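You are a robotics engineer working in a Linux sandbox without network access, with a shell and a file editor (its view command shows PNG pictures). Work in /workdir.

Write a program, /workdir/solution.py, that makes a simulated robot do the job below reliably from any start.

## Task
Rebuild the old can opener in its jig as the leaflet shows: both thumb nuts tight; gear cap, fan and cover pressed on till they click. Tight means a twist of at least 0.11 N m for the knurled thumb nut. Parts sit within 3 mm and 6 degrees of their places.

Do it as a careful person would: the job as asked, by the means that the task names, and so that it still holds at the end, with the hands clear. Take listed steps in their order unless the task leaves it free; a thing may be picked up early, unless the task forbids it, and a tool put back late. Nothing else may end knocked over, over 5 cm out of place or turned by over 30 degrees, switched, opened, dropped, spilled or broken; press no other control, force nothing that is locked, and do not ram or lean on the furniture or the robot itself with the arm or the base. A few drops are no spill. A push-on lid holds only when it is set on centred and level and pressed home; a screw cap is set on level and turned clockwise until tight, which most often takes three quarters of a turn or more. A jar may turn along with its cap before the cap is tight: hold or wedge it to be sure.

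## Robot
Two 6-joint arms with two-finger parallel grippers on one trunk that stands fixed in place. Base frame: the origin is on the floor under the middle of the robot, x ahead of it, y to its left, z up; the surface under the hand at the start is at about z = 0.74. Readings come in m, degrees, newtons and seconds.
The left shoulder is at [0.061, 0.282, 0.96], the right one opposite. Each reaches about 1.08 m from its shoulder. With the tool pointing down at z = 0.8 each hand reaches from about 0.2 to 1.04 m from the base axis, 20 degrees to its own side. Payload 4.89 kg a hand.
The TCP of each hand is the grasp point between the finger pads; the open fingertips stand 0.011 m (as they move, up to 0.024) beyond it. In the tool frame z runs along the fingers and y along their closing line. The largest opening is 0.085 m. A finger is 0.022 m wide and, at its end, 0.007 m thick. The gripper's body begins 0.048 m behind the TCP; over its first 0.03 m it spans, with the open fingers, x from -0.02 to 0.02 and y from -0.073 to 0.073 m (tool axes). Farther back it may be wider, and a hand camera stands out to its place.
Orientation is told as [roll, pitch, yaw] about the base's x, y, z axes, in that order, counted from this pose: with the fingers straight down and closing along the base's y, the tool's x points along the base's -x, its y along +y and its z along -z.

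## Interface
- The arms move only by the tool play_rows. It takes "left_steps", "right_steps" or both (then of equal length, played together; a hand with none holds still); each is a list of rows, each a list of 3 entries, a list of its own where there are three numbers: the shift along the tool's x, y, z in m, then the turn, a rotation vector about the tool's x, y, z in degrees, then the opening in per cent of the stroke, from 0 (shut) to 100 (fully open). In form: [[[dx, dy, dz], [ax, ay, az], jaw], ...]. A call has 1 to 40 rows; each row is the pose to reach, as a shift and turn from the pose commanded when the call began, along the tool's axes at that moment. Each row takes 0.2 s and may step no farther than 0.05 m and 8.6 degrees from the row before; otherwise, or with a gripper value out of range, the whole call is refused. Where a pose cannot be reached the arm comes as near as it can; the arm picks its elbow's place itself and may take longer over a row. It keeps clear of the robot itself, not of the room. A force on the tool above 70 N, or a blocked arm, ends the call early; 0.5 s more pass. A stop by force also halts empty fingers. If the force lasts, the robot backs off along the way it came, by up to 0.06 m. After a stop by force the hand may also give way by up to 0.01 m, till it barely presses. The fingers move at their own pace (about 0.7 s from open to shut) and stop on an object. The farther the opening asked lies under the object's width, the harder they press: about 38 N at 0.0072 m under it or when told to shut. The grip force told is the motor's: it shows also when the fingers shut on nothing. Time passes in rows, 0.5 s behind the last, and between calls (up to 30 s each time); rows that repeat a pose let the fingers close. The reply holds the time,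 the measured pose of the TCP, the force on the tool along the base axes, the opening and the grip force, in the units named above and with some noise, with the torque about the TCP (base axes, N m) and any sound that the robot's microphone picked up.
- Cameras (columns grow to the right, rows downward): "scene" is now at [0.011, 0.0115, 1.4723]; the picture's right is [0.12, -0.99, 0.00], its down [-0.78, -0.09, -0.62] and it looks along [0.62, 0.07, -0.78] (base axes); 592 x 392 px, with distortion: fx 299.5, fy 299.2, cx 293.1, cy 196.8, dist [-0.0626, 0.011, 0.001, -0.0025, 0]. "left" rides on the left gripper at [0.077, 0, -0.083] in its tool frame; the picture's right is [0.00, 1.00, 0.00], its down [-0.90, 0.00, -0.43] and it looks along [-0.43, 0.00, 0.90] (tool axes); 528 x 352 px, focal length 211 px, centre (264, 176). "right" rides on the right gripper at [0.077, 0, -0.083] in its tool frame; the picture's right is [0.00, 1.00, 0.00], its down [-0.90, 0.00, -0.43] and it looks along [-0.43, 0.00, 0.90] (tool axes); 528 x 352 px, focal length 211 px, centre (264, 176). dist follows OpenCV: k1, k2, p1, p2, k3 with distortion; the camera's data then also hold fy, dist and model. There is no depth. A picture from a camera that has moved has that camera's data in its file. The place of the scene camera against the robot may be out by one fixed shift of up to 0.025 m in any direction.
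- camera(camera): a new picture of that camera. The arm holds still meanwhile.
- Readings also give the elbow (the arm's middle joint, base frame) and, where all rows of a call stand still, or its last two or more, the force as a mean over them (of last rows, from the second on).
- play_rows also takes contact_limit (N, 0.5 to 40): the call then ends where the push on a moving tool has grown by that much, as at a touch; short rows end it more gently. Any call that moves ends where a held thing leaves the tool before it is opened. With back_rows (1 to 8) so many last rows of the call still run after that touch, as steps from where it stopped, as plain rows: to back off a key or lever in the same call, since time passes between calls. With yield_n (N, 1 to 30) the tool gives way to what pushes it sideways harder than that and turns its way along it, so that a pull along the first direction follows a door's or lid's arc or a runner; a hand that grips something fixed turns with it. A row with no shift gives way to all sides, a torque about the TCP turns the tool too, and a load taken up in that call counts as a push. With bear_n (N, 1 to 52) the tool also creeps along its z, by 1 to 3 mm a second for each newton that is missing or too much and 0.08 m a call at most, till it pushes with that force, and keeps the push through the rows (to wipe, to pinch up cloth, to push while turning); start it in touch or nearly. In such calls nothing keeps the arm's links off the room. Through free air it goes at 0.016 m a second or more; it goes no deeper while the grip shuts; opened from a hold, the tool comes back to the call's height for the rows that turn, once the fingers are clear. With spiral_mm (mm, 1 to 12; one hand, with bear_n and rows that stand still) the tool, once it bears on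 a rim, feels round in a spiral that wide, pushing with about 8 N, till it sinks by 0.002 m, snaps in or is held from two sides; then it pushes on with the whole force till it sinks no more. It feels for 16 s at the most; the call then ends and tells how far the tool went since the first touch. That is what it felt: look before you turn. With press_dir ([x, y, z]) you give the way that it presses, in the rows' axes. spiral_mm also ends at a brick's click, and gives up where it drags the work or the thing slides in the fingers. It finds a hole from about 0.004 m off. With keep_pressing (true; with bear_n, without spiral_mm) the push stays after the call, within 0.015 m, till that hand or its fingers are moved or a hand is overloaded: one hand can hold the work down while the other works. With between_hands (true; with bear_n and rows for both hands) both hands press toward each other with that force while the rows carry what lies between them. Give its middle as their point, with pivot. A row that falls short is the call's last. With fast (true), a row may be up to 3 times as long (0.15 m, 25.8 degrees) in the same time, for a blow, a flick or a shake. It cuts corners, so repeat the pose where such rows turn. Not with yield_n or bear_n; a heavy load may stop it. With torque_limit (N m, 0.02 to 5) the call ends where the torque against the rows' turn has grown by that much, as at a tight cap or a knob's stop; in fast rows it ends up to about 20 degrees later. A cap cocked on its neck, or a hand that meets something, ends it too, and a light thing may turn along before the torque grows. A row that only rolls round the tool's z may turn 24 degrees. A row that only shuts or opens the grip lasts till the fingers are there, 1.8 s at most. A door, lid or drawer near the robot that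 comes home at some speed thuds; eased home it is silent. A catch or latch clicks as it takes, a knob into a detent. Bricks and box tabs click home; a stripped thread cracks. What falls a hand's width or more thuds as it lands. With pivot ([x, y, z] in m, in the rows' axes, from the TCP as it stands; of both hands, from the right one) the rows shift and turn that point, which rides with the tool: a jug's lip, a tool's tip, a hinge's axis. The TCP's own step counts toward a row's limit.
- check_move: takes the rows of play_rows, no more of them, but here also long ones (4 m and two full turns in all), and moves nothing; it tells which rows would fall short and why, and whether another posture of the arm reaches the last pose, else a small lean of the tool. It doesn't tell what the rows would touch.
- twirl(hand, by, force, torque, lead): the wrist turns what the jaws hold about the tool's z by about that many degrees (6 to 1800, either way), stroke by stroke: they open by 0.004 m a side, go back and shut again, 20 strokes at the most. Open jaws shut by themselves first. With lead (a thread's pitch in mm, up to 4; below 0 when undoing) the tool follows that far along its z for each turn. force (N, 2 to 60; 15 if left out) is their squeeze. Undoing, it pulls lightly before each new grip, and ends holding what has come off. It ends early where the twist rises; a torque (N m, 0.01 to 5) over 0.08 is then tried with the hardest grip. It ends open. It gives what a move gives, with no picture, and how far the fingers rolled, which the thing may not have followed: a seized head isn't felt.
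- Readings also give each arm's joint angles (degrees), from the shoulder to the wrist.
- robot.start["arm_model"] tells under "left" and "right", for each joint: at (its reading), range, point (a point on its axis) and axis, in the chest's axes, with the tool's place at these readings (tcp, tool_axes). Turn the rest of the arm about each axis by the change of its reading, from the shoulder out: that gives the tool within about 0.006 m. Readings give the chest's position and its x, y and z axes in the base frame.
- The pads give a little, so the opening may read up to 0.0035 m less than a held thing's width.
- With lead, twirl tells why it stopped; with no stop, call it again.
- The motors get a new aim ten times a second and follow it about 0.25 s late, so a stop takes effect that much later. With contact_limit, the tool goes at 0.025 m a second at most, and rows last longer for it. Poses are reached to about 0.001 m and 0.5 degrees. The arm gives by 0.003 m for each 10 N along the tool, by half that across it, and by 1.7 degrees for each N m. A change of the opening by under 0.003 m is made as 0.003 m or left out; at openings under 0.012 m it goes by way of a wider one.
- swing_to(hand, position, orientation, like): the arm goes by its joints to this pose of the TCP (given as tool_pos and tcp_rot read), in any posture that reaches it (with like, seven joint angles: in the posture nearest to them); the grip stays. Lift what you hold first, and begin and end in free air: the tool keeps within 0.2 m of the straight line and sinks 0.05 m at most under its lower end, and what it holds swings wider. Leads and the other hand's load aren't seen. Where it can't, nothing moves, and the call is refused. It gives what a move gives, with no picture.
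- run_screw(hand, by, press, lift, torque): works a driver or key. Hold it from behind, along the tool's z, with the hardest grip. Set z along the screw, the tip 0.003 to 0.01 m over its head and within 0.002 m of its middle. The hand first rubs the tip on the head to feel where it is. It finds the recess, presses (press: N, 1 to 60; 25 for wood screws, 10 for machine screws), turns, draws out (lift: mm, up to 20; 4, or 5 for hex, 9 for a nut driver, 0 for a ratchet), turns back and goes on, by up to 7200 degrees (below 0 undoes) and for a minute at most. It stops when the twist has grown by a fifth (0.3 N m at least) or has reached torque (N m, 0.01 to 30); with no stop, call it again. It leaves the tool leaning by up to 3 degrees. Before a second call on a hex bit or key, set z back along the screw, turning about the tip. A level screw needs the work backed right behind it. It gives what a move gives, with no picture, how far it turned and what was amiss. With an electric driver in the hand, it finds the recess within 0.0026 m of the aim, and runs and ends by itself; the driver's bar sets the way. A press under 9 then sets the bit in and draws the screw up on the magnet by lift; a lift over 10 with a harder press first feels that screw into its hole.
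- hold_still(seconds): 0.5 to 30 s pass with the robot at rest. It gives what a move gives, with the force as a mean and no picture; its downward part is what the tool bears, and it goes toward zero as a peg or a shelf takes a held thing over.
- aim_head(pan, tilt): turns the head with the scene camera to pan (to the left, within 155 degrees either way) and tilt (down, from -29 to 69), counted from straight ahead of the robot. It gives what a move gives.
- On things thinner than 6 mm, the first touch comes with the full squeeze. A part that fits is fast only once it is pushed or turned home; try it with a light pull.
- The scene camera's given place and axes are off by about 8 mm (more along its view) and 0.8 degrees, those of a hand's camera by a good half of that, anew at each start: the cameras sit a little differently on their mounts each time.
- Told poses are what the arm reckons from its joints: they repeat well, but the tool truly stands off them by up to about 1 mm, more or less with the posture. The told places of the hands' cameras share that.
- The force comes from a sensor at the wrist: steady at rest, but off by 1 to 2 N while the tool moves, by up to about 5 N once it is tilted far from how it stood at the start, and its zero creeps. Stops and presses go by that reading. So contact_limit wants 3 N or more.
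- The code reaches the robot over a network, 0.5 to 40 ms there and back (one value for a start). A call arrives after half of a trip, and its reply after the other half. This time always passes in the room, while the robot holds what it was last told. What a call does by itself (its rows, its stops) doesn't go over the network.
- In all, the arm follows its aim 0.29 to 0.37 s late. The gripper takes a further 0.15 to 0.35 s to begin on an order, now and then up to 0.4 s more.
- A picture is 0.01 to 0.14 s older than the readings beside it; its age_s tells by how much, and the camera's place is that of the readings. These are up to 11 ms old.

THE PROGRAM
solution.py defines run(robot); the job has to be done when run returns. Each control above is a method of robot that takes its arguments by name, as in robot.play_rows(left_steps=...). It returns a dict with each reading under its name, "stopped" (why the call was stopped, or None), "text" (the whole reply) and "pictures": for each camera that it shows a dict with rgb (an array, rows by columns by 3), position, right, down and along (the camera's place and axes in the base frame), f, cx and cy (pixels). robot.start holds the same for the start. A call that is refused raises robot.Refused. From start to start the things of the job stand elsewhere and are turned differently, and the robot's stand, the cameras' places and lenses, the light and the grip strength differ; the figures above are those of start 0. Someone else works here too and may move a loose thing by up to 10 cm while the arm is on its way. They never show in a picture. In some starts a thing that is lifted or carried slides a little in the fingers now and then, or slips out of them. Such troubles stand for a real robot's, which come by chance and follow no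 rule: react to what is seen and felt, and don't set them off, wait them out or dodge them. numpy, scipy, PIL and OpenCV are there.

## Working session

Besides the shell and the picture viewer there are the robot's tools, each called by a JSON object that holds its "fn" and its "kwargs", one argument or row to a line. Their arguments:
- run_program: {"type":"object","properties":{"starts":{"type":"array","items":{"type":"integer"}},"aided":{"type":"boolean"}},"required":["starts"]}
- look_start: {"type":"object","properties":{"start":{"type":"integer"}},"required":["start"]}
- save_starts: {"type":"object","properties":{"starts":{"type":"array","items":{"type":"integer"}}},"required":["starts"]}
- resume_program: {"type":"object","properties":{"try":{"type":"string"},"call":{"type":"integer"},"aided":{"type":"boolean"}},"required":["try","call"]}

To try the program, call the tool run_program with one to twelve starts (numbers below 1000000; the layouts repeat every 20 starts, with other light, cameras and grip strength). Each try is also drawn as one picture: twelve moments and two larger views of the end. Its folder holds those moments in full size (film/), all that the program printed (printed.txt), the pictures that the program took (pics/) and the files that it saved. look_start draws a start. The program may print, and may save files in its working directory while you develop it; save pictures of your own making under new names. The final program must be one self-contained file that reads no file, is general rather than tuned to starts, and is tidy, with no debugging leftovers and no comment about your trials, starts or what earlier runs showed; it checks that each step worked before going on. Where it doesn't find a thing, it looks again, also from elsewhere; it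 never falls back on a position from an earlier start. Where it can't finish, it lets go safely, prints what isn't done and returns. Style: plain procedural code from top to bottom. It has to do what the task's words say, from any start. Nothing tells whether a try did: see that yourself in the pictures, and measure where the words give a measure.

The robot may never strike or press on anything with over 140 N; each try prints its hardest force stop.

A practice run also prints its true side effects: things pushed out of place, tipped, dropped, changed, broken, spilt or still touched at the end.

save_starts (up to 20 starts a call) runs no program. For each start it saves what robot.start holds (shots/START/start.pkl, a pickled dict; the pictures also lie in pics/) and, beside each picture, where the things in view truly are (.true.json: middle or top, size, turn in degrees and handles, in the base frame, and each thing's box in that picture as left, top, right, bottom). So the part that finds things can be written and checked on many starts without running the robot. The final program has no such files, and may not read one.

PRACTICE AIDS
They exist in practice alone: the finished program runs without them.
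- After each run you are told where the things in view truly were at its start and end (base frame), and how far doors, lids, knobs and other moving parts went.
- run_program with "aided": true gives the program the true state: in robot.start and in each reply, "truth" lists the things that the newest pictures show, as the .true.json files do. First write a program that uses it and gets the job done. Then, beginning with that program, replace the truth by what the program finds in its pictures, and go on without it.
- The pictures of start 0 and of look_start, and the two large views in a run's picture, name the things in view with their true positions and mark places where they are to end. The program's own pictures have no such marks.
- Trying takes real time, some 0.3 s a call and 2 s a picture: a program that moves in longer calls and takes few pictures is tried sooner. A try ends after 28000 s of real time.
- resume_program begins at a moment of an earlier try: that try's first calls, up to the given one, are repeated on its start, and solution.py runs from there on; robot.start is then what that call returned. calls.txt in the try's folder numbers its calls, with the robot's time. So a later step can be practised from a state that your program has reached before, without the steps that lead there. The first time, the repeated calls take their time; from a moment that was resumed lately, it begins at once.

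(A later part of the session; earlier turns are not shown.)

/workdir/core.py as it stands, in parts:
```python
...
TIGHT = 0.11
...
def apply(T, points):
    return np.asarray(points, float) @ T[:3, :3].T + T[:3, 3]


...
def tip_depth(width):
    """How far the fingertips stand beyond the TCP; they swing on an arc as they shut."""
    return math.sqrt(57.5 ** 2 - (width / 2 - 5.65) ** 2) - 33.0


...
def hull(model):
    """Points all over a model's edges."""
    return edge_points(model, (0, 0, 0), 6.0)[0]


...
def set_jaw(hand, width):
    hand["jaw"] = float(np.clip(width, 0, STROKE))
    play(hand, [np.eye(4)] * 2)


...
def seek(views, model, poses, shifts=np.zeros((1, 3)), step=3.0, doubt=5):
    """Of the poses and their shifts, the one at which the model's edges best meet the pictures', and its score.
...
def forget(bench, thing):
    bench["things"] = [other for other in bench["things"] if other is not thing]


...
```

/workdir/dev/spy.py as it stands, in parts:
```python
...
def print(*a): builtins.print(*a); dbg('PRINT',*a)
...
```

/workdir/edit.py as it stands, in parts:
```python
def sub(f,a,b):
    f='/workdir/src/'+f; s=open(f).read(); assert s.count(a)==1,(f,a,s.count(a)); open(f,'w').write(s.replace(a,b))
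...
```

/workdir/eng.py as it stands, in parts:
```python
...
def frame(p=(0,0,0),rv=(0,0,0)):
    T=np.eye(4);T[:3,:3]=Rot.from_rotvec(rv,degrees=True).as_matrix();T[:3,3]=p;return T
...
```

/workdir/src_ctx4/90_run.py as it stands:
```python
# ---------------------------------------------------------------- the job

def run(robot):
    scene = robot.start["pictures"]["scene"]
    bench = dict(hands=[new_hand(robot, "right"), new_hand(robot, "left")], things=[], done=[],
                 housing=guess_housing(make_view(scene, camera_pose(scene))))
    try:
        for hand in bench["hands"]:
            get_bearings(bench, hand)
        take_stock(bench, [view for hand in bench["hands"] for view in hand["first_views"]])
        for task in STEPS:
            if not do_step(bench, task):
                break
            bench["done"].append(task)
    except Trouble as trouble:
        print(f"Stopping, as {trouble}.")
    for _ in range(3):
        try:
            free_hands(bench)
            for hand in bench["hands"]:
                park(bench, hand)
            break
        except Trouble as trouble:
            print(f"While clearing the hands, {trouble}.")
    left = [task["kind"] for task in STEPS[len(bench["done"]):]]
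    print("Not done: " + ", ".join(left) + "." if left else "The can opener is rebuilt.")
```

```bash
cd /workdir && cat src/70_hold.py src/80_fit.py src/90_run.py
```

```text
# ---------------------------------------------------------------- picking up and putting down

def slant_of(held):
    """The lean of the tool at which the part in its fingers would stand upright."""
    return math.degrees(math.atan2(held[0, 2], -held[2, 2]))


def resting_lean(held):
    """The lean for putting a held part down: upright if the gripper allows, else on its side, else on its head."""
    slant = slant_of(held)
    leans = [slant - math.copysign(turn, slant) for turn in (0, 90, 180)]
    return next((lean for lean in leans if -36 < lean < 56), 0.0)


def grasps(thing):
    """The ways to take a part, each as the tool's pose, the part's pose in the tool's frame and the width gripped."""
    spec, T = PARTS[thing["kind"]], thing["T"]
    upright, free = T[2, 2] > 0.99, spec["round"] and abs(T[2, 2]) > 0.99
    poses = turned(T, range(0, 360, 10) if free else (0, 180) if upright and thing["kind"] != "stator" else (0,))
    height, width = (spec["low"], spec["width"]) if upright else spec["belly"]
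    floor = apply(T, hull(spec["model"]))[:, 2].min()
    ways = []
    for P in poses:
        for yaw in wrap(yaw_of(P) + np.array([0] if free else [0, 180])):
            for lean in (0, -12, 12, -24, 24) if upright else (-35, -20, 0, 20, 40, 55):
                if upright:
                    tips = apply(P, [spec["aside"], 0, height + 11 * abs(math.sin(math.radians(lean)))])
                    G = tool(*tips, yaw, lean) @ shifted([0, 0, -tip_depth(width)])
                else:
                    shift = [6 * free * np.sign(lean), 0, 4 - tip_depth(width)]
                    G = tool(*apply(P, [0, 0, height]), yaw, lean) @ shifted(shift)
                    corners = apply(G, [(x, 0, tip_depth(width)) for x in (-11, 11)])
                    G = raised(G, max(0.0, floor - 0.5 - corners[:, 2].min()))
                if abs(yaw) < 170:
                    ways.append((G, inv(G) @ P, width))
    return ways


def choose_grasp(bench, thing):
    """The merit, the hand, the opening and the grasp that have most room and bring the part upright soonest."""
    ways, others = grasps(thing), obstacles(bench, thing)
    poses, width = [G for G, _, _ in ways], ways[0][2]
    cost = np.array([abs(yaw_of(G)) / 40 + 20 * (abs(lean_of(G)) > 1) + abs(lean_of(G)) / 6
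                     + abs(wrap(slant_of(held) - resting_lean(held))) / 2 for G, held, _ in ways])
    for tried in thing.get("tried", []):
        cost += [15 * (apart(G, tried) < 15 and np.linalg.norm(turn_of(inv(G) @ tried)) < 35) for G in poses]
    hands = [(hand, can_reach(hand, poses, others)) for hand in bench["hands"]]
    best = (-np.inf, None, None, None)
    for opening, penalty in ((min(STROKE, width + 11), 0), (width + 5, 4)):
        points = gripper_points(opening)
        room = gap(np.array([apply(raised(G, 2.5), points) for G in poses]), others)
        for hand, reached in hands:
            across = -hand["side"] * (thing["T"][1, 3] - bench["housing"][1, 3])
            merit = np.minimum(room, 12) - 10 * np.maximum(3 - room, 0) - cost - penalty - across / 60
            merit[(room < 0.5) | ~reached] = -np.inf
            if across < 200 and merit.max() > best[0]:
                best = (merit.max(), hand, opening, ways[merit.argmax()])
    return best


def draw_out(bench, thing):
    """Drags a part that the fingers cannot get round toward open room, with the shut fingertips resting on it."""
    others, points = obstacles(bench, thing), apply(thing["T"], hull(thing["model"]))
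    hand = hands_by_side(bench, points[0])[0]
    fingers = np.array([apply(raised(G, 2.5), gripper_points(width + 11)[::3])
                        for G, _, width in grasps(thing) if abs(lean_of(G)) < 1])
    pulls = [pose(yaw=yaw)[:3, 0] * length for length in (15, 35) for yaw in range(0, 360, 30)]
    pull = max(pulls, key=lambda p: gap(fingers + p, others).max() + 5 * min(0, *gap(
        points + np.linspace(0.3, 1, 4)[:, None, None] * p + [0, 0, 3], others)))
    tips, poses = gripper_points(0), []
    for T in (tool(0, 0, 0, yaw, lean) for lean in (0, 25, -25, 45) for yaw in range(-150, 151, 30)):
        poses.append(shifted(summit(points) + summit(-apply(T, tips))) @ T)
    room = gap(np.array([apply(T, tips) + k * pull for T in poses for k in (0, 1)]).reshape(len(poses), -1, 3), others)
    merit = np.where(can_reach(hand, poses, others) & (room > 1), np.minimum(room, 8), -np.inf)
    thing["sure"] = False
    if not np.isfinite(merit.max()):
        raise Trouble(f"there is no room to take the {thing['kind']}")
    take_turn(bench, hand)
    hand["jaw"] = 0.0
    travel(bench, hand, aloft(bench, hand, poses[merit.argmax()]))
    go(hand, raised(poses[merit.argmax()], 10), pace=4, contact_limit=5)
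    sink(hand, 14)
    go(hand, shifted(pull) @ hand["pose"], pace=3, bear_n=4)
    thing["T"] = shifted(pull) @ thing["T"]


def pick(bench, thing):
    """Takes hold of a part once two looks agree on where it is; the hand that holds it."""
    kind, model = thing["kind"], thing["model"]
    _, hand, opening, grasp = choose_grasp(bench, thing)
    if not grasp:
        draw_out(bench, thing)
        raise Trouble(f"the {kind} had to be drawn out of a corner")
    G, held, width = grasp
    take_turn(bench, hand)
    if kind == "cover":
        hand["jaw"] = STROKE
        travel(bench, hand, bench["housing"] @ tool(30, 0, 150))
        measure_housing(bench, look(hand))
    hand["jaw"] = opening
    T, screens = G @ held, [work(bench)] + loose_things(bench, thing)
    spins = not (PARTS[kind]["round"] and abs(T[2, 2]) > 0.99)
    hover = apply(T, hull(model))[:, 2].max() + 18 - apply(G, gripper_points(opening))[:, 2].min()
    thing.update(sure=False, tried=thing.get("tried", []) + [G])
    travel(bench, hand, aloft(bench, hand, G))
    views, span = [], max(6, PARTS[kind]["size"] * 0.12)
    for _ in range(5):
        views.append(dict(look(hand), screens=screens))
        seen, score = seek(views[-1:], model, turned(T, (-3, 0, 3) if spins else (0,)), lattice(span, 0.75))
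        if score < 0.42:
            raise Trouble(f"the {kind} is not where it was")
        seen = fit(views[-1:], model, seen, (2, 2, 0, 0, 0, 2 * spins))
        if len(views) > 1 and np.linalg.norm((seen - T)[:2, 3]) < 2.0:
            break
        T = seen
        go(hand, raised(T @ inv(held), hover))
    else:
        raise Trouble(f"the {kind} does not lie still")
    T = fit(views[-2:], model, seen, (2, 2, 0.7, 0, 0, 2 * spins))
    T[2, 3] = seen[2, 3]
    thing["T"], G = T, T @ inv(held)
    if apart(hand["pose"], raised(G, hover)) > 10:
        raise Trouble(f"the arm does not reach the {kind}")
    go(hand, raised(G, hover - 10), G, pace=4, contact_limit=5)
    if hand["pose"][2, 3] > G[2, 3] + 2.5:
        go(hand, G, pace=1.5, contact_limit=5)
    if hand["pose"][2, 3] > G[2, 3] + 2.5:
        raise Trouble(f"the fingers met something beside the {kind}")
    set_jaw(hand, width - 10)
    if abs(hand["width"] - width) > 3.5:
        set_jaw(hand, opening)
        raise Trouble(f"the fingers missed the {kind}")
    held[[0, 2], 3] = (inv(hand["pose"]) @ T)[[0, 2], 3]
    hand["load"] = dict(kind=kind, model=model, held=held, width=width, opening=opening)
    forget(bench, thing)
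    return hand


def check_hold(hand, view, swung):
    """Measures how far the part has slid down between the fingers and, if asked, how it has swung about the pads."""
    load, frame = hand["load"], view["tool"]
    model, T, square = load["model"], frame @ load["held"], not PARTS[load["kind"]]["round"]
    pads = frame @ shifted([0, 0, tip_depth(load["width"]) - 5])
    poses = [pads @ shifted([0, 0, 0], [0, turn, 0]) @ inv(pads) @ T for turn in (range(-21, 22, 3) if swung else [0])]
    slid = seek([view], model, poses, np.arange(0, 12.1, 0.5)[:, None] * frame[:3, 2], 2.0)[0]
    slid = fit([view], model, slid, (0, square, 1, 0, swung, square), (2, 1.2), pads)
    steady = fit([view], model, T, (0.1 * square, square, 0.1, 0, 0, square), (2, 1.2), pads)
    gain = closeness([view], model, slid).mean() - closeness([view], model, steady).mean()
    load["held"] = inv(frame) @ (slid if gain > 0.15 else steady)


def let_go(hand, opening):
    hand["load"] = None
    set_jaw(hand, opening)


def put_down(bench, hand):
    """Sets the held part on a free piece of the table: upright if the gripper allows, else handy for the next grasp."""
    load, others = hand["load"], obstacles(bench)
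    points, lean = hand_points(hand), resting_lean(load["held"])
    poses, merit = [], []
    for yaw in range(-135, 136, 45):
        T = tool(0, 0, 0, yaw, lean)
        T = raised(T, -apply(T, points)[:, 2].min())
        for x in range(-240, 161, 40):
            for y in range(0, 361, 40):
                poses.append(bench["housing"] @ pose(x, y * hand["side"]) @ T)
                merit.append(-abs(yaw) / 20 - math.hypot(x + 160, y - 200) / 15)
    fitting = can_reach(hand, poses, others, 125)
    around = gap(np.array([apply(T @ load["held"], hull(load["model"])) for T in poses]), others)
    room = gap(np.array([apply(T, points[::2]) for T in poses]), others)
    merit = np.where(fitting & (room > 10), merit + np.minimum(around, 70) + np.minimum(room, 25), -np.inf)
    if (poses[0] @ load["held"])[2, 2] < 0.9:
        order = np.argsort(-merit)
        merit[order[50:]] = -np.inf
        for k in order[:50]:
            merit[k] += max(-99, choose_grasp(bench, new_thing(load["kind"], poses[k] @ load["held"]))[0])
    while np.isfinite(merit.max()):
        T = poses[merit.argmax()]
        travel(bench, hand, aloft(bench, hand, T))
        go(hand, raised(T, 14), pace=4, contact_limit=8)
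        if not hand["stopped"]:
            break
        merit[[apart(T, other) < 70 for other in poses]] = -np.inf
    else:
        raise Trouble(f"there is no room to put the {load['kind']} down")
    settle(hand, raised(T, 14))
    for _ in range(2):
        if hand["pose"][2, 3] > T[2, 3] + 1.5:
            sink(hand, hand["pose"][2, 3] - T[2, 3] + 4)
    bench["things"].append(new_thing(load["kind"], hand["pose"] @ load["held"], False))
    let_go(hand, load["width"] + 4)
    set_jaw(hand, load["width"] + 12)


def lift_clear(bench, hand):
    if apply(hand["pose"], hand_points(hand))[:, 2].min() < TABLE + CLEARANCE - 10:
        go(hand, *rise(bench, hand))


def free_hands(bench):
    """Puts down what a hand still holds, or notes that it has lost it, and lifts both hands clear."""
    for hand in bench["hands"]:
        if has_lost(hand):
            bench["things"].append(new_thing(hand["load"]["kind"], pose(*hand["pose"][:2, 3], TABLE), False))
            hand["load"] = None
        lift_clear(bench, hand)
        if hand["load"]:
            put_down(bench, hand)
            lift_clear(bench, hand)


# ---------------------------------------------------------------- fitting the parts

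def above_rest(hand, task):
    """How far the held part is above the height at which it should come to rest."""
    return (hand["pose"] @ hand["load"]["held"])[2, 3] - TABLE - task["rest"]


def insert(bench, hand, task):
    """Lowers the held part onto or into its place, till it is felt to rest there."""
    load = hand["load"]

    def over(height):
        return seat_of(bench, task, height) @ inv(load["held"])

    slack = min(4.0, (task["entry"] - task["rest"]) / 3)
    hover = task["entry"] + (85 if task["kind"] == "cover" else 25)
    travel(bench, hand, over(hover))
    for attempt in range(3):
        view = look(hand)
        check_hold(hand, dict(view, screens=[work(bench)]), attempt > 0 and task["kind"] in SLENDER)
        if task["kind"] != "cover":
            measure_housing(bench, dict(view, screens=[dict(T=view["tool"] @ load["held"], model=load["model"])]))
        hand["clicked"] = False
        go(hand, over(hover), over(task["entry"] + 3), pace=5, contact_limit=8)
        settle(hand, over(task["entry"] + 3))
        for push in range(4):
            if push == 2:
                play(hand, [np.eye(4)] * 3, bear_n=8, spiral_mm=3)
            if above_rest(hand, task) > slack or push < 2:
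                sink(hand, above_rest(hand, task) + 3)
            if above_rest(hand, task) < slack or hand["clicked"]:
                return
        go(hand, raised(hand["pose"], hover - task["rest"] - above_rest(hand, task)), pace=5)
    raise Trouble(f"the {task['kind']} does not go in")


def press(hand, task):
    """Pushes the held part straight down, harder and harder; True once it has clicked."""
    start = hand["pose"][:3, 3]
    for force in (10, 16, 23, 31, 40, 50):
        if hand["clicked"]:
            break
        drift = np.append((hand["pose"][:3, 3] - start)[:2], 0)
        play(hand, [shifted(-drift @ hand["pose"][:3, :3])] * 6, bear_n=force)
    return hand["clicked"]


def screw(bench, hand, task):
    """Runs a nut down in short strokes that stay clear of the rotor's shaft, and tightens it with the hardest grip."""
    def roll(start, end):
        count = max(1, math.ceil(abs(end - start) / 23))
        return [shifted([0, 0, 0], [0, 0, start + (end - start) * min(k, count) / count]) for k in range(1, count + 2)]

    def regrip(jaw, then=0.0):
        back = yaw_of(inv(bench["housing"]) @ hand["pose"]) - STROKE_TURN / 2
        rows = [np.eye(4)] + roll(0, back)
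        onward = rows[-1:] + roll(back, back + then)
        play(hand, rows + onward, [23.0] * len(rows) + [jaw] * len(onward))

    if above_rest(hand, task) < -1.5:
        hand["load"]["held"] = flipped("nut", hand["load"]["held"])
        raise Trouble("the nut does not take hold of the thread this way up")
    let_go(hand, 23)
    go(hand, raised(hand["pose"], 14), pace=7)
    measure_housing(bench, look(hand))
    grip = seat_of(bench, task, task["rest"]) @ tool(0, 0, tip_depth(20))
    go(hand, raised(grip, 10), grip, pace=5)
    settle(hand, grip)
    idle = [hand["twist"]]
    for turn in range(STROKE_TURN, 2 * THREAD_TURN, STROKE_TURN):
        regrip(13.5, STROKE_TURN)
        idle.append(hand["twist"])
        if turn < THREAD_TURN and idle[-1] - np.median(idle) < 0.06:
            continue
        # The pads slip from knurl to knurl, so the twist rises and falls: its peak counts.
        regrip(0.0)
        twists = [0.0]
        while max(twists) < 1.5 * TIGHT and len(twists) < 17 and (len(twists) < 7 or max(twists) > 0.05):
            play(hand, roll(0, 6))
            twists.append(hand["twist"] - np.median(idle))
        if max(twists) >= 1.5 * TIGHT or sorted(twists)[-2] > 1.2 * TIGHT:
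            set_jaw(hand, 23)
            return True
    set_jaw(hand, 23)
    return False


def is_home(bench, hand, task):
    """Lifts the hand away and looks whether the part sits in its place."""
    go(hand, *rise(bench, hand))
    hand["jaw"] = STROKE
    seat = seat_of(bench, task)
    go(hand, aloft(bench, hand, tool(*seat[:2, 3], seat[2, 3] + 110, yaw_of(hand["pose"])) @ shifted([-20, 0, 0])))
    view = look(hand)
    if task["kind"] != "cover":
        measure_housing(dict(bench, done=bench["done"] + [task]), view)
    view["screens"] = [work(bench)]
    return seek([view], PARTS[task["kind"]]["model"], [seat_of(bench, task)], lattice(3, 0.5), 2.0)[1] > 0.4


def stands_home(bench, thing, task):
    """Whether a part that was looked for has turned up in its own place."""
    off = inv(seat_of(bench, task)) @ thing["T"]
    square = PARTS[task["kind"]]["round"] or abs(wrap(yaw_of(off), 360 if task["kind"] == "stator" else 180)) < 4
    return square and off[2, 2] > 0.99 and np.linalg.norm(off[:3, 3]) < 3


def take_out(bench, kind):
    """Takes hold of a part that was already in, so that its step is to be done again; the hand that holds it."""
    task = next(task for task in bench["done"] if task["kind"] == kind)
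    thing = new_thing(kind, seat_of(bench, task))
    free_hands(bench)
    bench["done"].remove(task)
    bench["things"].append(thing)
    return pick(bench, thing)


def do_step(bench, task):
    """Takes one part from wherever it is toward its place; the step counts as done once the part is seen there."""
    kind = task["kind"]
    free_hands(bench)
    thing = first_of(bench, kind)
    if not thing["sure"] and not search(bench, thing):
        raise Defeat(f"the {kind} is not to be found")
    if not ((thing.get("finished") or not task["finish"]) and stands_home(bench, thing, task)):
        hand = pick(bench, thing)
        if thing["T"][2, 2] < 0.99 or abs(slant_of(hand["load"]["held"])) > 1:
            return
        insert(bench, hand, task)
        if task["finish"] == "screw" and not screw(bench, hand, task):
            raise Defeat("the nut does not get tight")
        if task["finish"] == "press" and not press(hand, task):
            if kind == "cap" and "shaft" in bench["searched"]:
                # Only the shaft's head holds the cap, and a shaft that has fallen may have gone in the other way up.
                take_out(bench, "gear")
                load = take_out(bench, "shaft")["load"]
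                load["held"] = flipped("shaft", load["held"])
            raise Trouble(f"the {kind} does not click")
        if hand["load"]:
            let_go(hand, hand["load"]["width"] + 4)
        thing = dict(new_thing(kind, seat_of(bench, task), False), finished=True)
        bench["things"].append(thing)
        if not is_home(bench, hand, task):
            raise Trouble(f"the {kind} is not seen in its place")
    forget(bench, thing)
    bench["done"].append(task)


# ---------------------------------------------------------------- the job

def steps_left(bench):
    return [task for task in STEPS if task not in bench["done"]]


def rebuild(bench):
    """Looks the bench over and works through the steps, each from wherever its part is if something goes wrong."""
    for hand in bench["hands"]:
        get_bearings(bench, hand)
    take_stock(bench, [view for hand in bench["hands"] for view in hand["first_views"]])
    for thing in bench["things"]:
        if not thing["sure"] and "slot" not in thing:
            search(bench, thing)
            fill_holder(bench)
    tries = []
    while steps_left(bench):
        task = steps_left(bench)[0]
        tries.append(task)
        if tries.count(task) > 16:
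            raise Defeat(f"the {task['kind']} cannot be brought home")
        try:
            do_step(bench, task)
        except Trouble as trouble:
            print(f"Trying again, as {trouble}.")


def run(robot):
    scene = robot.start["pictures"]["scene"]
    bench = dict(hands=[new_hand(robot, "right"), new_hand(robot, "left")], things=[], done=[], searched=set(),
                 housing=guess_housing(make_view(scene, camera_pose(scene))))
    try:
        rebuild(bench)
    except (Trouble, Defeat) as reason:
        print(f"Stopping, as {reason}.")
    for _ in range(3):
        try:
            free_hands(bench)
            for hand in bench["hands"]:
                park(bench, hand)
            break
        except Trouble as trouble:
            print(f"While clearing the hands, {trouble}.")
    left = [task["kind"] for task in steps_left(bench)]
    print("Not done: " + ", ".join(left) + "." if left else "The can opener is rebuilt.")
```

```bash
cd /workdir && cat mk.py dev/spy.py dev/plan.py dev/cfg.py audit.py brief.sh; ls runs | tail -20
```

```text
import glob,sys
src=''.join(open(f).read() for f in sorted(glob.glob('src/*.py')))
open('core.py','w').write(src)
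open('solution.py','w').write(src.rstrip('\n')+'\n'+''.join('\n\n'+open(f).read() for f in sys.argv[1:]))
import pickle, os, sys, builtins, time as _time
np.set_printoptions(precision=2,suppress=True,linewidth=160)
LOG=[]; ROB=[None]; BENCH=[None]; RESUME=None; HOOK=[None]
OUT=open('out.txt','w')
def dbg(*a): builtins.print(f"#{ROB[0].n} t{ROB[0].last.get('clock',0):.0f}",*a,file=OUT,flush=True)
def print(*a): builtins.print(*a); dbg('PRINT',*a)
def spy(robot):
    class P:
        start=robot.start; Refused=robot.Refused; n=0; last=robot.start
        def __getattr__(s,k):
            f=getattr(robot,k)
            def g(**kw):
                s.n+=1; r=f(**kw)
                if k not in('camera','check_move'): s.last=r
                if k=='camera': s.rgb=r['pictures'][kw['camera']]['rgb']; s.truth=r.get('truth')
                if r.get('stopped') and 'as much as was asked' not in r['stopped']: dbg('STOP',sys._getframe(2).f_code.co_name,r['stopped'][:150])
                if r.get('heard'): dbg('HEARD',r['heard'])
                return r
            return g
    ROB[0]=P(); return ROB[0]
def _slim(v): return {k:x for k,x in v.items() if k not in('image','edges')}
_look=look
def look(hand):
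    v=_look(hand); b=BENCH[0]; v['rgb']=ROB[0].rgb
    LOG.append(dict(_slim(v),tag=sys._getframe(1).f_code.co_name,hand=hand['name'],n=ROB[0].n,truth=ROB[0].truth,load=hand['load'] and dict(hand['load'],held=hand['load']['held'].copy()),H=b and b['housing'].copy(),step=b and len(b['done']),done=b and list(b['done'])))
    return v
_seek=seek
def seek(views,model,poses,*a,**k):
    T,sc=_seek(views,model,poses,*a,**k); who=sys._getframe(1).f_code.co_name
    if who in('pick','is_home','get_bearings','measure_housing') or who=='check_hold' and not a: SC.append('%s%.2f'%(who[0],sc))
    return T,sc
SC=[]
def _rel(T): return apply(inv(BENCH[0]['housing']),T[:3,3])
def _trace(name,fmt):
    f=globals()[name]
    def g(*a,**k):
        t0=_time.process_time()
        try: r=f(*a,**k)
        except Trouble as e: dbg(name,'TROUBLE',e,' '.join(SC)); SC.clear(); raise
        s=fmt(r,*a)
        if s is not None: dbg(name,s,' '.join(SC),'cpu%.0f'%(_time.process_time()-t0)); SC.clear()
        return r
    globals()[name]=g
def _foot(hand): return _rel(hand['pose']@hand['load']['held'])
_trace('calibrate',lambda r,*a:f"{r[0][:3,3]} yaw {yaw_of(r[0]):.2f} res {r[1]:.2f}")
_trace('take_stock',lambda r,b,v:'unsure %s'%[t['kind'] for t in b['things'] if not t['sure']])
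_trace("pick",lambda h,b,t:f"{t['kind']} {h['name']} at {_rel(t['T'])} yaw {yaw_of(h['pose']):.0f} lean {lean_of(h['pose']):.0f} w {h['width']:.1f} held {h['load']['held'][:3,3]}")
_trace('insert',lambda r,b,h,t:f"foot {_foot(h)} w {h['width']:.1f} H {b['housing'][:2,3]} {yaw_of(b['housing']):.1f}")
_trace('sink',lambda r,h,d:(SC.append('s%.1f%s'%(_foot(h)[2],'' if not h['stopped'] else np.array(ROB[0].last[h['name']+'_ft_force']))) if h['load'] else None))
_trace('press',lambda r,h,t:f"{r} foot {_foot(h)} F {np.array(ROB[0].last[h['name']+'_ft_force'])}")
_trace('screw',lambda r,*a:f"{r}")
_trace('is_home',lambda r,*a:f"{r}")
_trace('put_down',lambda r,b,h:f"{_rel(b['things'][-1]['T'])} up {b['things'][-1]['T'][2,2]:.2f}")
NAMES={'bronze bush':'bush','thick drive shaft':'shaft','thin idler pin':'pin','large drive gear':'gear','red idler gear':'idler','motor rotor':'rotor','brass spacer':'spacer','motor stator':'stator','bearing bridge':'bridge','micro switch block':'switch','iron foot weight':'weight','gear retaining cap':'cap','knurled thumb nut':'nut','blue cooling fan':'fan','can opener cover':'cover'}
def _mid(k,T): p=hull(PARTS[k]['model']); return apply(inv(BENCH[0]['housing'])@T,(p.min(0)+p.max(0))/2).round()
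def _truth(k): return [(apply(inv(BENCH[0]['housing']),np.array(t['centre'])*1000).round().tolist(),t['tilt']) for t in ROB[0].truth or [] if NAMES.get(t['name'])==k]
_trace('inspect',lambda r,b,k,s:f"{k} spot {apply(inv(b['housing']),s).round()} -> "+(f"{_mid(k,r['T'])} tilt {math.degrees(math.acos(np.clip(r['T'][2,2],-1,1))):.0f}" if r else 'None')+f" TRUE {_truth(k)}")
_resting=resting
def resting(bench,views,kind,spot,again=True):
    if not again: return _resting(bench,views,kind,spot,False)
    r=_resting(bench,views,kind,spot)
    LOG[-1]['rest']=dict(kind=kind,spot=spot,things=[dict(t) for t in bench['things']],result=r and dict(r),built=built_shapes(bench)); return r
_trace('search',lambda r,*a:f"{r}")
_play=play
def play(hand,rows,jaws=None,**o):
    if HOOK[0]: HOOK[0](hand,rows,jaws,o)
    _play(hand,rows,jaws,**o); who=sys._getframe(1).f_code.co_name
    if who in('regrip','screw'): SC.append('%s%.3f'%(who[0],hand['twist']))
    if who=='go' and sys._getframe(2).f_code.co_name in('pick','draw_out','put_down') and 'contact_limit' in o and hand['stopped']: SC.append('TOUCH z%.1f lean%.0f F%s'%(hand['pose'][2,3]-TABLE,lean_of(hand['pose']),np.array(ROB[0].last[hand['name']+'_ft_force'])))
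    if 'spiral_mm' in o: SC.append('SPIRAL')
_get_bearings=get_bearings
def get_bearings(bench,hand):
    BENCH[0]=bench; _get_bearings(bench,hand)
_do_step=do_step; LAST=[None]
def do_step(bench,task):
    BENCH[0]=bench
    if not os.path.exists('first.pkl'): pickle.dump({h['name']:[_slim(v) for v in h['first_views']] for h in bench['hands']},open('first.pkl','wb'))
    S=dict(bench,hands=[{k:x for k,x in h.items() if k not in('robot','first_views')} for h in bench['hands']])
    if LAST[0] is not task: pickle.dump(S,open(f'state_{ROB[0].n}.pkl','wb')); dbg('=== step',STEPS.index(task),task['kind'])
    LAST[0]=task
    return _do_step(bench,task)
_run=run
def run(robot):
    robot=spy(robot)
    try:
        if not RESUME: return _run(robot)
        d,n=RESUME[:2]; bench=pickle.load(open(f'/workdir/runs/{d}/state_{n}.pkl','rb')); first=pickle.load(open(f'/workdir/runs/{d}/first.pkl','rb')); robot.n=n
        for h in bench['hands']:
            h['robot']=robot; h['first_views']=[{**v,**{k:x for k,x in make_view(dict(rgb=v['rgb'],f=1,cx=0,cy=0),v['T']).items() if k in('image','edges')}} for v in first[h['name']]]
        for t in bench['things']:
            if t['kind']!='holder': t['model']=PARTS[t['kind']]['model']
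        bench.setdefault('searched',set())
        for _ in range(60):
            if len(bench['done'])>=RESUME[2]: break
            try: do_step(bench,steps_left(bench)[0])
            except Trouble as e: print(e)
        free_hands(bench)
    finally: pickle.dump(LOG,open('log.pkl','wb'))
import random
START=int(os.getcwd().split('start')[-1]); RNG=random.Random(START*7+int(os.getcwd().split('/')[-1][:3])); DROPPED=set(); DRAWN=set()
PLAN={}
def _plan(key): return len(BENCH[0]['done']) in PLAN.get(START,{}).get(key,())
_trace('draw_out',lambda r,b,t:f"{t['kind']} to {_mid(t['kind'],t['T'])} F {np.array(ROB[0].last['left_ft_force'])} {np.array(ROB[0].last['right_ft_force'])}")
_insert2=insert
INV=[]
def insert(bench,hand,task):
    if INV:
        INV.clear(); hand['load']['held']=flipped(task['kind'],hand['load']['held']); dbg('INVERTED'); raise Trouble('test inversion')
    if _plan('drop') and id(task) not in DROPPED:
        DROPPED.add(id(task)); big=task['kind'] in('cover','stator','weight')
        h=RNG.uniform(15,45 if big else 80); lean=RNG.uniform(-25,25)*(not big); h+=22*(task['kind'] in('shaft','pin'))
        up=raised(hand['pose'],h); go(hand,up,up@shifted([0,0,0],[0,lean,0]),pace=15)
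        load,jaw=hand['load'],hand['jaw']; let_go(hand,load['width']+RNG.uniform(.5,4)); go(hand,raised(hand['pose'],70)); set_jaw(hand,jaw); hand['load']=load
        dbg('DROP',task['kind'],'h %.0f lean %.0f'%(h,lean)); raise Trouble('test drop')
    _insert2(bench,hand,task)
_choose=choose_grasp
def choose_grasp(bench,thing):
    n=len(bench['done'])
    if _plan('invert') and ('i',n) not in DRAWN:
        DRAWN.add(('i',n)); INV.append(1)
    if _plan('draw') and id(STEPS[n]) in DROPPED and n not in DRAWN:
        DRAWN.add(n); dbg("FORCED DRAW from",_mid(thing["kind"],thing["T"])); return (None,)*4
    return _choose(bench,thing)
PLAN={9:dict(invert=[2])}
from dl import *
for d in sys.argv[1:]:
    L=pickle.load(open(f'runs/{d}/log.pkl','rb')); worst={}
    for v in L:
        done=v.get('done') or STEPS[:v['step'] or 0]
        for task in done+([STEPS[len(done)]] if v['tag']=='is_home' and len(done)<18 else []):
            k=task['kind']; c=apply(v['H']@pose(task['x'],task['y'],task['seat'],task['yaw']),centre_of(k)); t=true_near(v,k,c)
            if t and np.linalg.norm(np.array(t['centre'])*1000-c)<15:
                e=np.array(t['centre'])*1000-c; worst[STEPS.index(task)]=(k,e,t['tilt'],wrap(t.get('turn',t.get('yaw',0))-yaw_of(v['H'])-task['yaw'],180) if not PARTS[k]['round'] else 0)
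    s=' '.join('%s(%.1f,%.1f,t%d,y%.0f)'%(k,np.hypot(*e[:2]),e[2],ti,y) for i,(k,e,ti,y) in sorted(worst.items()) if np.hypot(*e[:2])>1.3 or abs(e[2])>1.1 or ti>1 or abs(y)>2)
    txt=open(f'runs/{d}/out.txt').read()
    mins={c:min(map(float,re.findall(r' %s(0\.\d\d)'%c,txt))) for c in 'mi'}
    ps=[min(map(float,re.findall(r' p(0\.\d\d)',l))) for l in txt.split('\n') if ' pick ' in l and 'TROUBLE' not in l]
    sp=[]; 
    for l in txt.split('\n'):
        if '=== step' in l: k=l.split()[-1]
        if 'SPIRAL' in l: sp.append(k+'*%d'%l.count('SPIRAL'))
    print(d,len(worst),s,'| min',mins,'p',min(ps),'spiral',*sp,'| clicks',txt.count('snap'),'crack' if 'crack' in txt else '')
# brief.sh run from to width
awk -v a=$2 -v b=$3 '{n=substr($1,2)+0} n>=a && n<=b' runs/$1/out.txt | grep -v "PRINT\|search True\|is_home True" | sed 's/cpu[0-9]*$//; s/  */ /g; s/\[ /[/g; s/\.0\([],]\)/\1/g; s/\. / /g; s/ held \[[^]]*\]//; s/\(\.[0-9]\)[0-9]\([] ]\)/\1\2/g' | cut -c1-${4:-170}
019_start13
019_start2
019_start7
020_start16
020_start19
020_start7
020_start8
021_start16
022_start3
022_start4
022_start5
022_start6
023_start10
023_start11
023_start7
023_start9
024_start12
024_start14
024_start15
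024_start9
```

```bash
cd /workdir && for d in runs/019_* runs/02[2-4]_*; do echo "== $d"; grep -n "slipped out\|inspect" $d/out.txt | grep -v "TROUBLE" | sed 's/^[0-9]*://; s/cpu[0-9]*$//; s/  */ /g; s/PRINT Trying again, as//' | awk '/slipped/{print; n=0; next} n<1{print "      " substr($0,1,130); n++}' n=5; done 2>/dev/null | head -70
```

```text
== runs/019_start1
== runs/019_start13
#158 t295 PRINT Starting over, as the rotor slipped out of the fingers.
      #164 t307 inspect rotor spot [-91.06 114.71 55. ] -> [-82.7 91.03 10.41] axis [-0.28 0.96 0.06] 
#309 t675 PRINT Starting over, as the bridge slipped out of the fingers.
      #315 t686 inspect bridge spot [ 67.05 -271.89 8. ] -> [ 66.01 -271.99 0. ] axis [ 0. -0. 1.] 
== runs/019_start2
== runs/019_start7
== runs/022_start3
== runs/022_start4
#166 t303 PRINT Starting over, as the rotor slipped out of the fingers.
      #172 t317 inspect rotor spot [173. -83. 55.] -> [173. -82. 42.] tilt 0 TRUE [([172.0, -82.0, 42.0], 0)] 
== runs/022_start5
#100 t189 PRINT Starting over, as the pin slipped out of the fingers.
      #106 t202 inspect pin spot [ 27. 235. 25.] -> None TRUE [([19.0, 276.0, 23.0], 90)] 
#337 t658 PRINT Starting over, as the rotor slipped out of the fingers.
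      #343 t671 inspect rotor spot [-34. 264. 55.] -> [-35. 264. 42.] tilt 0 TRUE [([-35.0, 264.0, 42.0], 0)] 
== runs/022_start6
#671 t1466 PRINT Starting over, as the nut slipped out of the fingers.
      #677 t1478 inspect nut spot [ 130. -133. 8.] -> None TRUE [([31.0, 0.0, 87.0], 0), ([154.0, -89.0, 5.0], 180)] 
#707 t1525 PRINT Starting over, as the nut slipped out of the fingers.
      #715 t1544 inspect nut spot [148. -86. 8.] -> [152. -96. 5.] tilt 0 TRUE [([31.0, 0.0, 87.0], 0), ([152.0, -96.0, 5.0], 180)] 
== runs/023_start10
#58 t115  the bush slipped out of the fingers.
      #64 t128 inspect bush spot [15. 83. 13.] -> None TRUE [([-144.0, -45.0, 7.0], 0), ([138.0, 125.0, 7.0], 0)] 
#166 t322  the cap slipped out of the fingers.
      #173 t337 inspect cap spot [ 71. 327. 8.] -> [ 71. 327. 5.] tilt 0 TRUE [([71.0, 326.0, 5.0], 0)] 
#283 t565  the nut slipped out of the fingers.
      #289 t578 inspect nut spot [ 42. -61. 8.] -> None TRUE [([-145.0, -452.0, 5.0], 0), ([151.0, -181.0, 9.0], 90)] 
#429 t885  the nut slipped out of the fingers.
      #436 t901 inspect nut spot [-159. -201. 8.] -> None TRUE [([-145.0, -452.0, 5.0], 0), ([-122.0, -197.0, 5.0], 0)] 
== runs/023_start11
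== runs/023_start7
== runs/023_start9
== runs/024_start12
== runs/024_start14
== runs/024_start15
== runs/024_start9
```

```bash
cd /workdir && cat edit.py && cat dl.py | head -60 && ls runs/024_start14 | head -40 && cat runs/024_start14/printed.txt
```

```text
def sub(f,a,b):
    f='/workdir/src/'+f; s=open(f).read(); assert s.count(a)==1,(f,a,s.count(a)); open(f,'w').write(s.replace(a,b))
def func(f,name,new):
    import re
    f='/workdir/src/'+f; s=open(f).read(); m=re.search(r'^def %s\(.*?(?=^def |^# ---|\Z)'%name,s,re.S|re.M); assert m,name
    open(f,'w').write(s[:m.start()]+(new.strip('\n')+'\n\n\n' if new else '')+s[m.end():])
import os
os.environ['OMP_NUM_THREADS']='1';os.environ['OPENBLAS_NUM_THREADS']='1'
from core import *
import pickle,glob,json,re,sys,time
np.set_printoptions(precision=2,suppress=True,linewidth=160)
def log(s): return pickle.load(open(glob.glob(f'runs/00[78]_start{s}/log.pkl')[0],'rb'))
def grid(ims,n,fn):
    ims=list(ims)
    while len(ims)%n: ims.append(ims[0]*0)
    cv2.imwrite(fn,np.vstack([np.hstack(ims[i:i+n]) for i in range(0,len(ims),n)])[:,:,::-1])
def overlay(v,items,k=4,box=None,step=2.0,centre=None):
    im=cv2.resize(v['rgb'],None,fx=k,fy=k,interpolation=cv2.INTER_CUBIC); U=[np.zeros((0,2))]
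    for model,T in items:
        uv=visible_edges(v,model,T,step)[1]; U.append(uv)
        for a in uv: cv2.circle(im,tuple(((a+.5)*k*16-8).astype(int)),16,(255,0,255),-1,cv2.LINE_AA,4)
    uv=np.vstack(U)
    if box is not None:
        c=(uv.min(0)+uv.max(0))/2*k if len(uv) else np.zeros(2)
        if centre is not None: c=pixels(v,centre)*k
        im=cv2.getRectSubPix(im,box,tuple(map(float,c)))
    return np.ascontiguousarray(im[::-1,::-1])
M0=np.eye(4); M0[:3,:3]=Rotation.from_matrix(np.array([[0,1,0],[-.9,0,-.43],[-.43,0,.9]]).T).as_matrix(); M0[:3,3]=[77,0,-83]
def cals(): return pickle.load(open('cals_tool.pkl','rb'))
def views(s,C=None):
    C=C or cals(); out=[]
    for e in log(s):
        v=make_view(e['pic'],e['tool']@M0@C[s][e['hand']][0],e['tool'],e['width']); v.update(hand=e['hand'],tag=e['tag'],truth=e['truth'],rgb=e['pic']['rgb']); out.append(v)
    return out
def crop(v,P,half,size=300):
    u,w=pixels(v,np.array(P,float)); d=apply(inv(v['T']),P)[2]; half=half*v['f'][0]/d; k=size/(2*half)
    return cv2.warpAffine(v['rgb'],np.array([[-1/k,0,u+half],[0,-1/k,w+half]]),(size,size),flags=cv2.INTER_CUBIC|cv2.WARP_INVERSE_MAP)
def rlog(d):
    L=pickle.load(open(f'runs/{d}/log.pkl','rb'))
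    return [{**v,**{k:x for k,x in make_view(dict(rgb=v['rgb'],f=1,cx=0,cy=0),v['T']).items() if k in('image','edges','screens')}} for v in L]
def spylog(d):
    L=rlog(d)
    for v in L: v['screens']=[]
    return L
def state(d,n):
    b=pickle.load(open(f'runs/{d}/state_{n}.pkl','rb')); b['done']=STEPS[:len(b['done'])]; return b
NAMES={'bronze bush':'bush','thick drive shaft':'shaft','thin idler pin':'pin','large drive gear':'gear','red idler gear':'idler','motor rotor':'rotor','brass spacer':'spacer','motor stator':'stator','bearing bridge':'bridge','micro switch block':'switch','iron foot weight':'weight','gear retaining cap':'cap','knurled thumb nut':'nut','blue cooling fan':'fan','can opener cover':'cover'}
def centre_of(kind):
    p=hull(PARTS[kind]['model']); return (p.min(0)+p.max(0))/2
def true_near(v,kind,P):
    ts=[t for t in v['truth'] or [] if NAMES.get(t['name'])==kind]
    return min(ts,key=lambda t:np.linalg.norm(np.array(t['centre'])*1000-P)) if ts else None
def first(d):
    F=pickle.load(open(f'runs/{d}/first.pkl','rb'))
    return {h:[{**v,**{k:x for k,x in make_view(dict(rgb=v['rgb'],f=1,cx=0,cy=0),v['T']).items() if k in('image','edges')}} for v in V] for h,V in F.items()}
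calls.txt
film
film.png
first.pkl
log.pkl
out.txt
pics
printed.txt
solution.py
state_109.pkl
state_124.pkl
state_144.pkl
state_171.pkl
state_185.pkl
state_201.pkl
state_215.pkl
state_229.pkl
state_245.pkl
state_287.pkl
state_331.pkl
state_347.pkl
state_362.pkl
state_376.pkl
state_50.pkl
state_65.pkl
state_80.pkl
state_95.pkl
Trying again, as the idler is not where it was.
The can opener is rebuilt.
```

```bash
cd /workdir && cp -r src src_ctx5 && python3 - <<'E'
from edit import *
sub('70_hold.py','''    slid = seek([view], model, poses, np.arange(0, 12.1, 0.5)[:, None] * frame[:3, 2], 2.0)[0]
''','''    gripped = tip_depth(load["width"]) - apply(load["held"], hull(model))[:, 2].min()
    slid = seek([view], model, poses, np.arange(0, np.clip(gripped, 6, 20), 0.5)[:, None] * frame[:3, 2], 2.0)[0]
''')
sub('80_fit.py','''        if max(twists) >= 1.5 * TIGHT or sorted(twists)[-2] > 1.2 * TIGHT:
            set_jaw(hand, 23)
''','''        if max(twists) >= 1.5 * TIGHT or sorted(twists)[-2] > 1.2 * TIGHT:
            print(f"The nut has taken a twist of {max(twists):.2f} N m.")
            set_jaw(hand, 23)
''')
sub('80_fit.py','''    forget(bench, thing)
    bench["done"].append(task)
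''','''    forget(bench, thing)
    bench["done"].append(task)
    print(f"The {kind} {'has clicked home' if task['finish'] == 'press' else 'is in its place'}.")
''')
E
python3 mk.py dev/spy.py && python3 -c "import ast;ast.parse(open('solution.py').read())" && awk 'length>120' core.py | wc -l
```

```text
0
```

{"fn": "run_program", "kwargs": {
  "starts": [40,43,45,46],
  "aided": true
}}

```text
start 40: the program ran to its end; ended at 979 s after 421 calls; force stops 0; side effects: none; picture: runs/025_start40/film.png
truly, at the start (base frame, m): bronze bush middle [0.531, 0.192, 0.747], turned -29.0 degrees; bronze bush middle [0.734, 0.186, 0.747], turned -144.0 degrees; thick drive shaft middle [0.629, 0.287, 0.766], turned -89.0 degrees; thin idler pin middle [0.63, 0.239, 0.767], turned -89.0 degrees; large drive gear middle [0.51, 0.435, 0.749], turned -142.0 degrees; red idler gear middle [0.764, 0.02, 0.753], turned -6.0 degrees; motor rotor middle [0.501, -0.059, 0.782], turned -151.0 degrees; brass spacer middle [0.355, -0.057, 0.75], turned -99.0 degrees; brass spacer middle [0.723, -0.199, 0.75], turned 170.0 degrees; motor stator middle [0.759, -0.102, 0.755], turned -165.0 degrees; bearing bridge middle [0.683, -0.386, 0.744], turned 166.0 degrees; micro switch block middle [0.534, -0.196, 0.751], turned 165.0 degrees; iron foot weight middle [0.767, 0.091, 0.756], turned -115.0 degrees; gear retaining cap middle [0.489, 0.036, 0.745], turned 119.0 degrees; knurled thumb nut middle [0.768, -0.182, 0.745], turned 112.0 degrees; knurled thumb nut middle [0.585, -0.221, 0.745], turned -119.0 degrees
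truly, at the end (base frame, m): can opener cover middle [0.61, 0.001, 0.817], turned 90.0 degrees; knurled bonnet nut middle [0.55, -0.495, 0.748], turned -90.0 degrees; shaft holder middle [0.63, 0.235, 0.75], turned -89.0 degrees; knurled bonnet nut middle [0.62, -0.495, 0.748], turned -90.0 degrees; blue cartridge middle [0.55, -0.565, 0.774], turned -90.0 degrees; domed spout nut middle [0.7, -0.46, 0.753], turned -90.0 degrees; red cartridge middle [0.55, -0.62, 0.774], turned -90.0 degrees; acrylic knob middle [0.695, -0.53, 0.756], turned -90.0 degrees; cartridge holder middle [0.55, -0.62, 0.746], turned -90.0 degrees; rubber valve seat middle [0.63, -0.615, 0.746], turned -90.0 degrees; can opener shell middle [0.61, 0.009, 0.794], turned -90.0 degrees; spray diverter middle [0.55, -0.675, 0.761], turned -90.0 degrees; acrylic knob middle [0.777, -0.53, 0.756], turned -90.0 degrees
The bush is in its place.
The bush is in its place.
The shaft is in its place.
The pin is in its place.
The gear is in its place.
The cap has clicked home.
The idler is in its place.
The rotor is in its place.
The spacer is in its place.
The spacer is in its place.
The stator is in its place.
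The bridge is in its place.
The nut has taken a twist of 0.18 N m.
The nut is in its place.
The nut has taken a twist of 0.21 N m.
The nut is in its place.
The fan has clicked home.
The switch is in its place.
The weight is in its place.
The cover has clicked home.
The can opener is rebuilt.

start 43: the program ran to its end; ended at 870 s after 391 calls; force stops 0; side effects: none; picture: runs/025_start43/film.png
truly, at the start (base frame, m): bronze bush middle [0.521, -0.007, 0.747], turned -156.0 degrees; bronze bush middle [0.538, 0.09, 0.747], turned 46.0 degrees; thick drive shaft middle [0.653, 0.42, 0.766], turned -88.0 degrees; thin idler pin middle [0.655, 0.372, 0.767], turned -88.0 degrees; large drive gear middle [0.753, 0.316, 0.749], turned -94.0 degrees; red idler gear middle [0.605, 0.503, 0.753], turned 116.0 degrees; motor rotor middle [0.489, 0.34, 0.782], turned 47.0 degrees; brass spacer middle [0.605, -0.136, 0.75], turned 28.0 degrees; brass spacer middle [0.772, -0.054, 0.75], turned 19.0 degrees; motor stator middle [0.752, -0.197, 0.755], turned 108.0 degrees; bearing bridge middle [0.418, 0.062, 0.744], turned -167.0 degrees; micro switch block middle [0.512, -0.157, 0.751], turned 134.0 degrees; iron foot weight middle [0.842, 0.011, 0.756], turned 13.0 degrees; gear retaining cap middle [0.711, 0.486, 0.745], turned 97.0 degrees; knurled thumb nut middle [0.772, 0.074, 0.745], turned 173.0 degrees; knurled thumb nut middle [0.832, -0.139, 0.745], turned 55.0 degrees
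truly, at the end (base frame, m): can opener cover middle [0.66, 0.1, 0.818], turned 90.0 degrees; shaft holder middle [0.655, 0.368, 0.75], turned -88.0 degrees; knurled bonnet nut middle [0.6, -0.395, 0.748], turned -90.0 degrees; blue cartridge middle [0.6, -0.465, 0.774], turned -90.0 degrees; knurled bonnet nut middle [0.67, -0.395, 0.748], turned -90.0 degrees; domed spout nut middle [0.75, -0.36, 0.753], turned -90.0 degrees; red cartridge middle [0.6, -0.52, 0.774], turned -90.0 degrees; cartridge holder middle [0.6, -0.52, 0.746], turned -90.0 degrees; acrylic knob middle [0.745, -0.43, 0.756], turned -90.0 degrees; rubber valve seat middle [0.68, -0.515, 0.746], turned -90.0 degrees; spray diverter middle [0.6, -0.575, 0.761], turned -90.0 degrees
The bush is in its place.
The bush is in its place.
The shaft is in its place.
The pin is in its place.
The gear is in its place.
The cap has clicked home.
The idler is in its place.
The rotor is in its place.
The spacer is in its place.
The spacer is in its place.
The stator is in its place.
The bridge is in its place.
The nut has taken a twist of 0.18 N m.
The nut is in its place.
The nut has taken a twist of 0.17 N m.
The nut is in its place.
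The fan has clicked home.
The switch is in its place.
The weight is in its place.
The cover has clicked home.
The can opener is rebuilt.

start 45: the program ran to its end; ended at 997 s after 438 calls; force stops 0; side effects: none; picture: runs/025_start45/film.png
truly, at the start (base frame, m): bronze bush middle [0.681, 0.249, 0.747], turned -80.0 degrees; bronze bush middle [0.467, 0.247, 0.747], turned 14.0 degrees; thick drive shaft middle [0.741, 0.337, 0.766], turned -95.0 degrees; large drive gear middle [0.844, -0.001, 0.749], turned -161.0 degrees; red idler gear middle [0.572, 0.241, 0.753], turned 44.0 degrees; motor rotor middle [0.675, 0.313, 0.782], turned 125.0 degrees; brass spacer middle [0.653, -0.138, 0.75], turned -29.0 degrees; motor stator middle [0.755, -0.166, 0.755], turned -169.0 degrees; bearing bridge middle [0.609, -0.199, 0.744], turned -149.0 degrees; micro switch block middle [0.684, -0.294, 0.751], turned 116.0 degrees; iron foot weight middle [0.812, 0.32, 0.756], turned -27.0 degrees; gear retaining cap middle [0.615, 0.118, 0.745], turned -39.0 degrees; knurled thumb nut middle [0.529, -0.034, 0.745], turned -126.0 degrees; knurled thumb nut middle [0.799, -0.287, 0.745], turned -25.0 degrees; blue cooling fan middle [0.886, -0.163, 0.746], turned 82.0 degrees; can opener cover middle [0.982, 0.346, 0.787], turned -178.0 degrees
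truly, at the end (base frame, m): can opener cover middle [0.71, 0.051, 0.818], turned 90.0 degrees; knurled bonnet nut middle [0.65, -0.445, 0.748], turned -90.0 degrees; shaft holder middle [0.737, 0.286, 0.75], turned -95.0 degrees; blue cartridge middle [0.65, -0.515, 0.774], turned -90.0 degrees; knurled bonnet nut middle [0.72, -0.445, 0.748], turned -90.0 degrees; red cartridge middle [0.65, -0.57, 0.774], turned -90.0 degrees; cartridge holder middle [0.65, -0.57, 0.746], turned -90.0 degrees; domed spout nut middle [0.8, -0.41, 0.753], turned -90.0 degrees
The bush is in its place.
The bush is in its place.
The shaft is in its place.
The pin is in its place.
The gear is in its place.
The cap has clicked home.
The idler is in its place.
The rotor is in its place.
The spacer is in its place.
The spacer is in its place.
The stator is in its place.
The bridge is in its place.
The nut has taken a twist of 0.21 N m.
The nut is in its place.
The nut has taken a twist of 0.18 N m.
The nut is in its place.
The fan has clicked home.
The switch is in its place.
Trying again, as the weight is not where it was.
The weight is in its place.
The cover has clicked home.
The can opener is rebuilt.

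start 46: the program ran to its end; ended at 860 s after 382 calls; force stops 0; side effects: none; picture: runs/025_start46/film.png
truly, at the start (base frame, m): bronze bush middle [0.826, 0.115, 0.747], turned 107.0 degrees; bronze bush middle [0.508, 0.293, 0.747], turned -91.0 degrees; thick drive shaft middle [0.775, 0.387, 0.766], turned -80.0 degrees; thin idler pin middle [0.783, 0.339, 0.767], turned -80.0 degrees; large drive gear middle [0.551, 0.428, 0.749], turned -154.0 degrees; red idler gear middle [0.781, 0.535, 0.753], turned 124.0 degrees; motor rotor middle [0.599, 0.255, 0.782], turned -38.0 degrees; brass spacer middle [0.834, 0.021, 0.75], turned -151.0 degrees; motor stator middle [0.63, -0.135, 0.755], turned -98.0 degrees; bearing bridge middle [0.556, 0.075, 0.744], turned -141.0 degrees; micro switch block middle [0.804, -0.244, 0.751], turned -45.0 degrees; iron foot weight middle [0.834, 0.162, 0.756], turned -90.0 degrees; gear retaining cap middle [0.85, 0.201, 0.745], turned -121.0 degrees; knurled thumb nut middle [0.857, -0.096, 0.745], turned 100.0 degrees; knurled thumb nut middle [0.869, -0.042, 0.745], turned -131.0 degrees; blue cooling fan middle [0.764, -0.164, 0.746], turned 30.0 degrees
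truly, at the end (base frame, m): bronze bush middle [0.71, 0.171, 0.764], turned 56.0 degrees; bronze bush middle [0.71, 0.099, 0.764], turned -90.0 degrees; thick drive shaft middle [0.71, 0.172, 0.778], turned -79.0 degrees; thin idler pin middle [0.53, 0.299, 0.743], turned -87.0 degrees; large drive gear middle [0.551, 0.428, 0.749], turned -154.0 degrees; red idler gear middle [0.781, 0.535, 0.753], turned 124.0 degrees; motor rotor middle [0.599, 0.255, 0.782], turned -38.0 degrees; brass spacer middle [0.903, 0.102, 0.75], turned 119.0 degrees; motor stator middle [0.63, -0.135, 0.755], turned -98.0 degrees; bearing bridge middle [0.556, 0.075, 0.744], turned -141.0 degrees; micro switch block middle [0.804, -0.244, 0.751], turned -45.0 degrees; iron foot weight middle [0.834, 0.162, 0.756], turned -90.0 degrees; gear retaining cap middle [0.85, 0.201, 0.745], turned -121.0 degrees; knurled thumb nut middle [0.857, -0.096, 0.745], turned 100.0 degrees; knurled thumb nut middle [0.869, -0.042, 0.745], turned -131.0 degrees; blue cooling fan middle [0.764, -0.164, 0.746], turned 30.0 degrees
The bush is in its place.
The bush is in its place.
The shaft is in its place.
Trying again, as the pin is not seen in its place.
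Trying again, as the pin does not go in.
Stopping, as the pin is not to be found.
Not done: pin, gear, cap, idler, rotor, spacer, spacer, stator, bridge, nut, nut, fan, switch, weight, cover.
```

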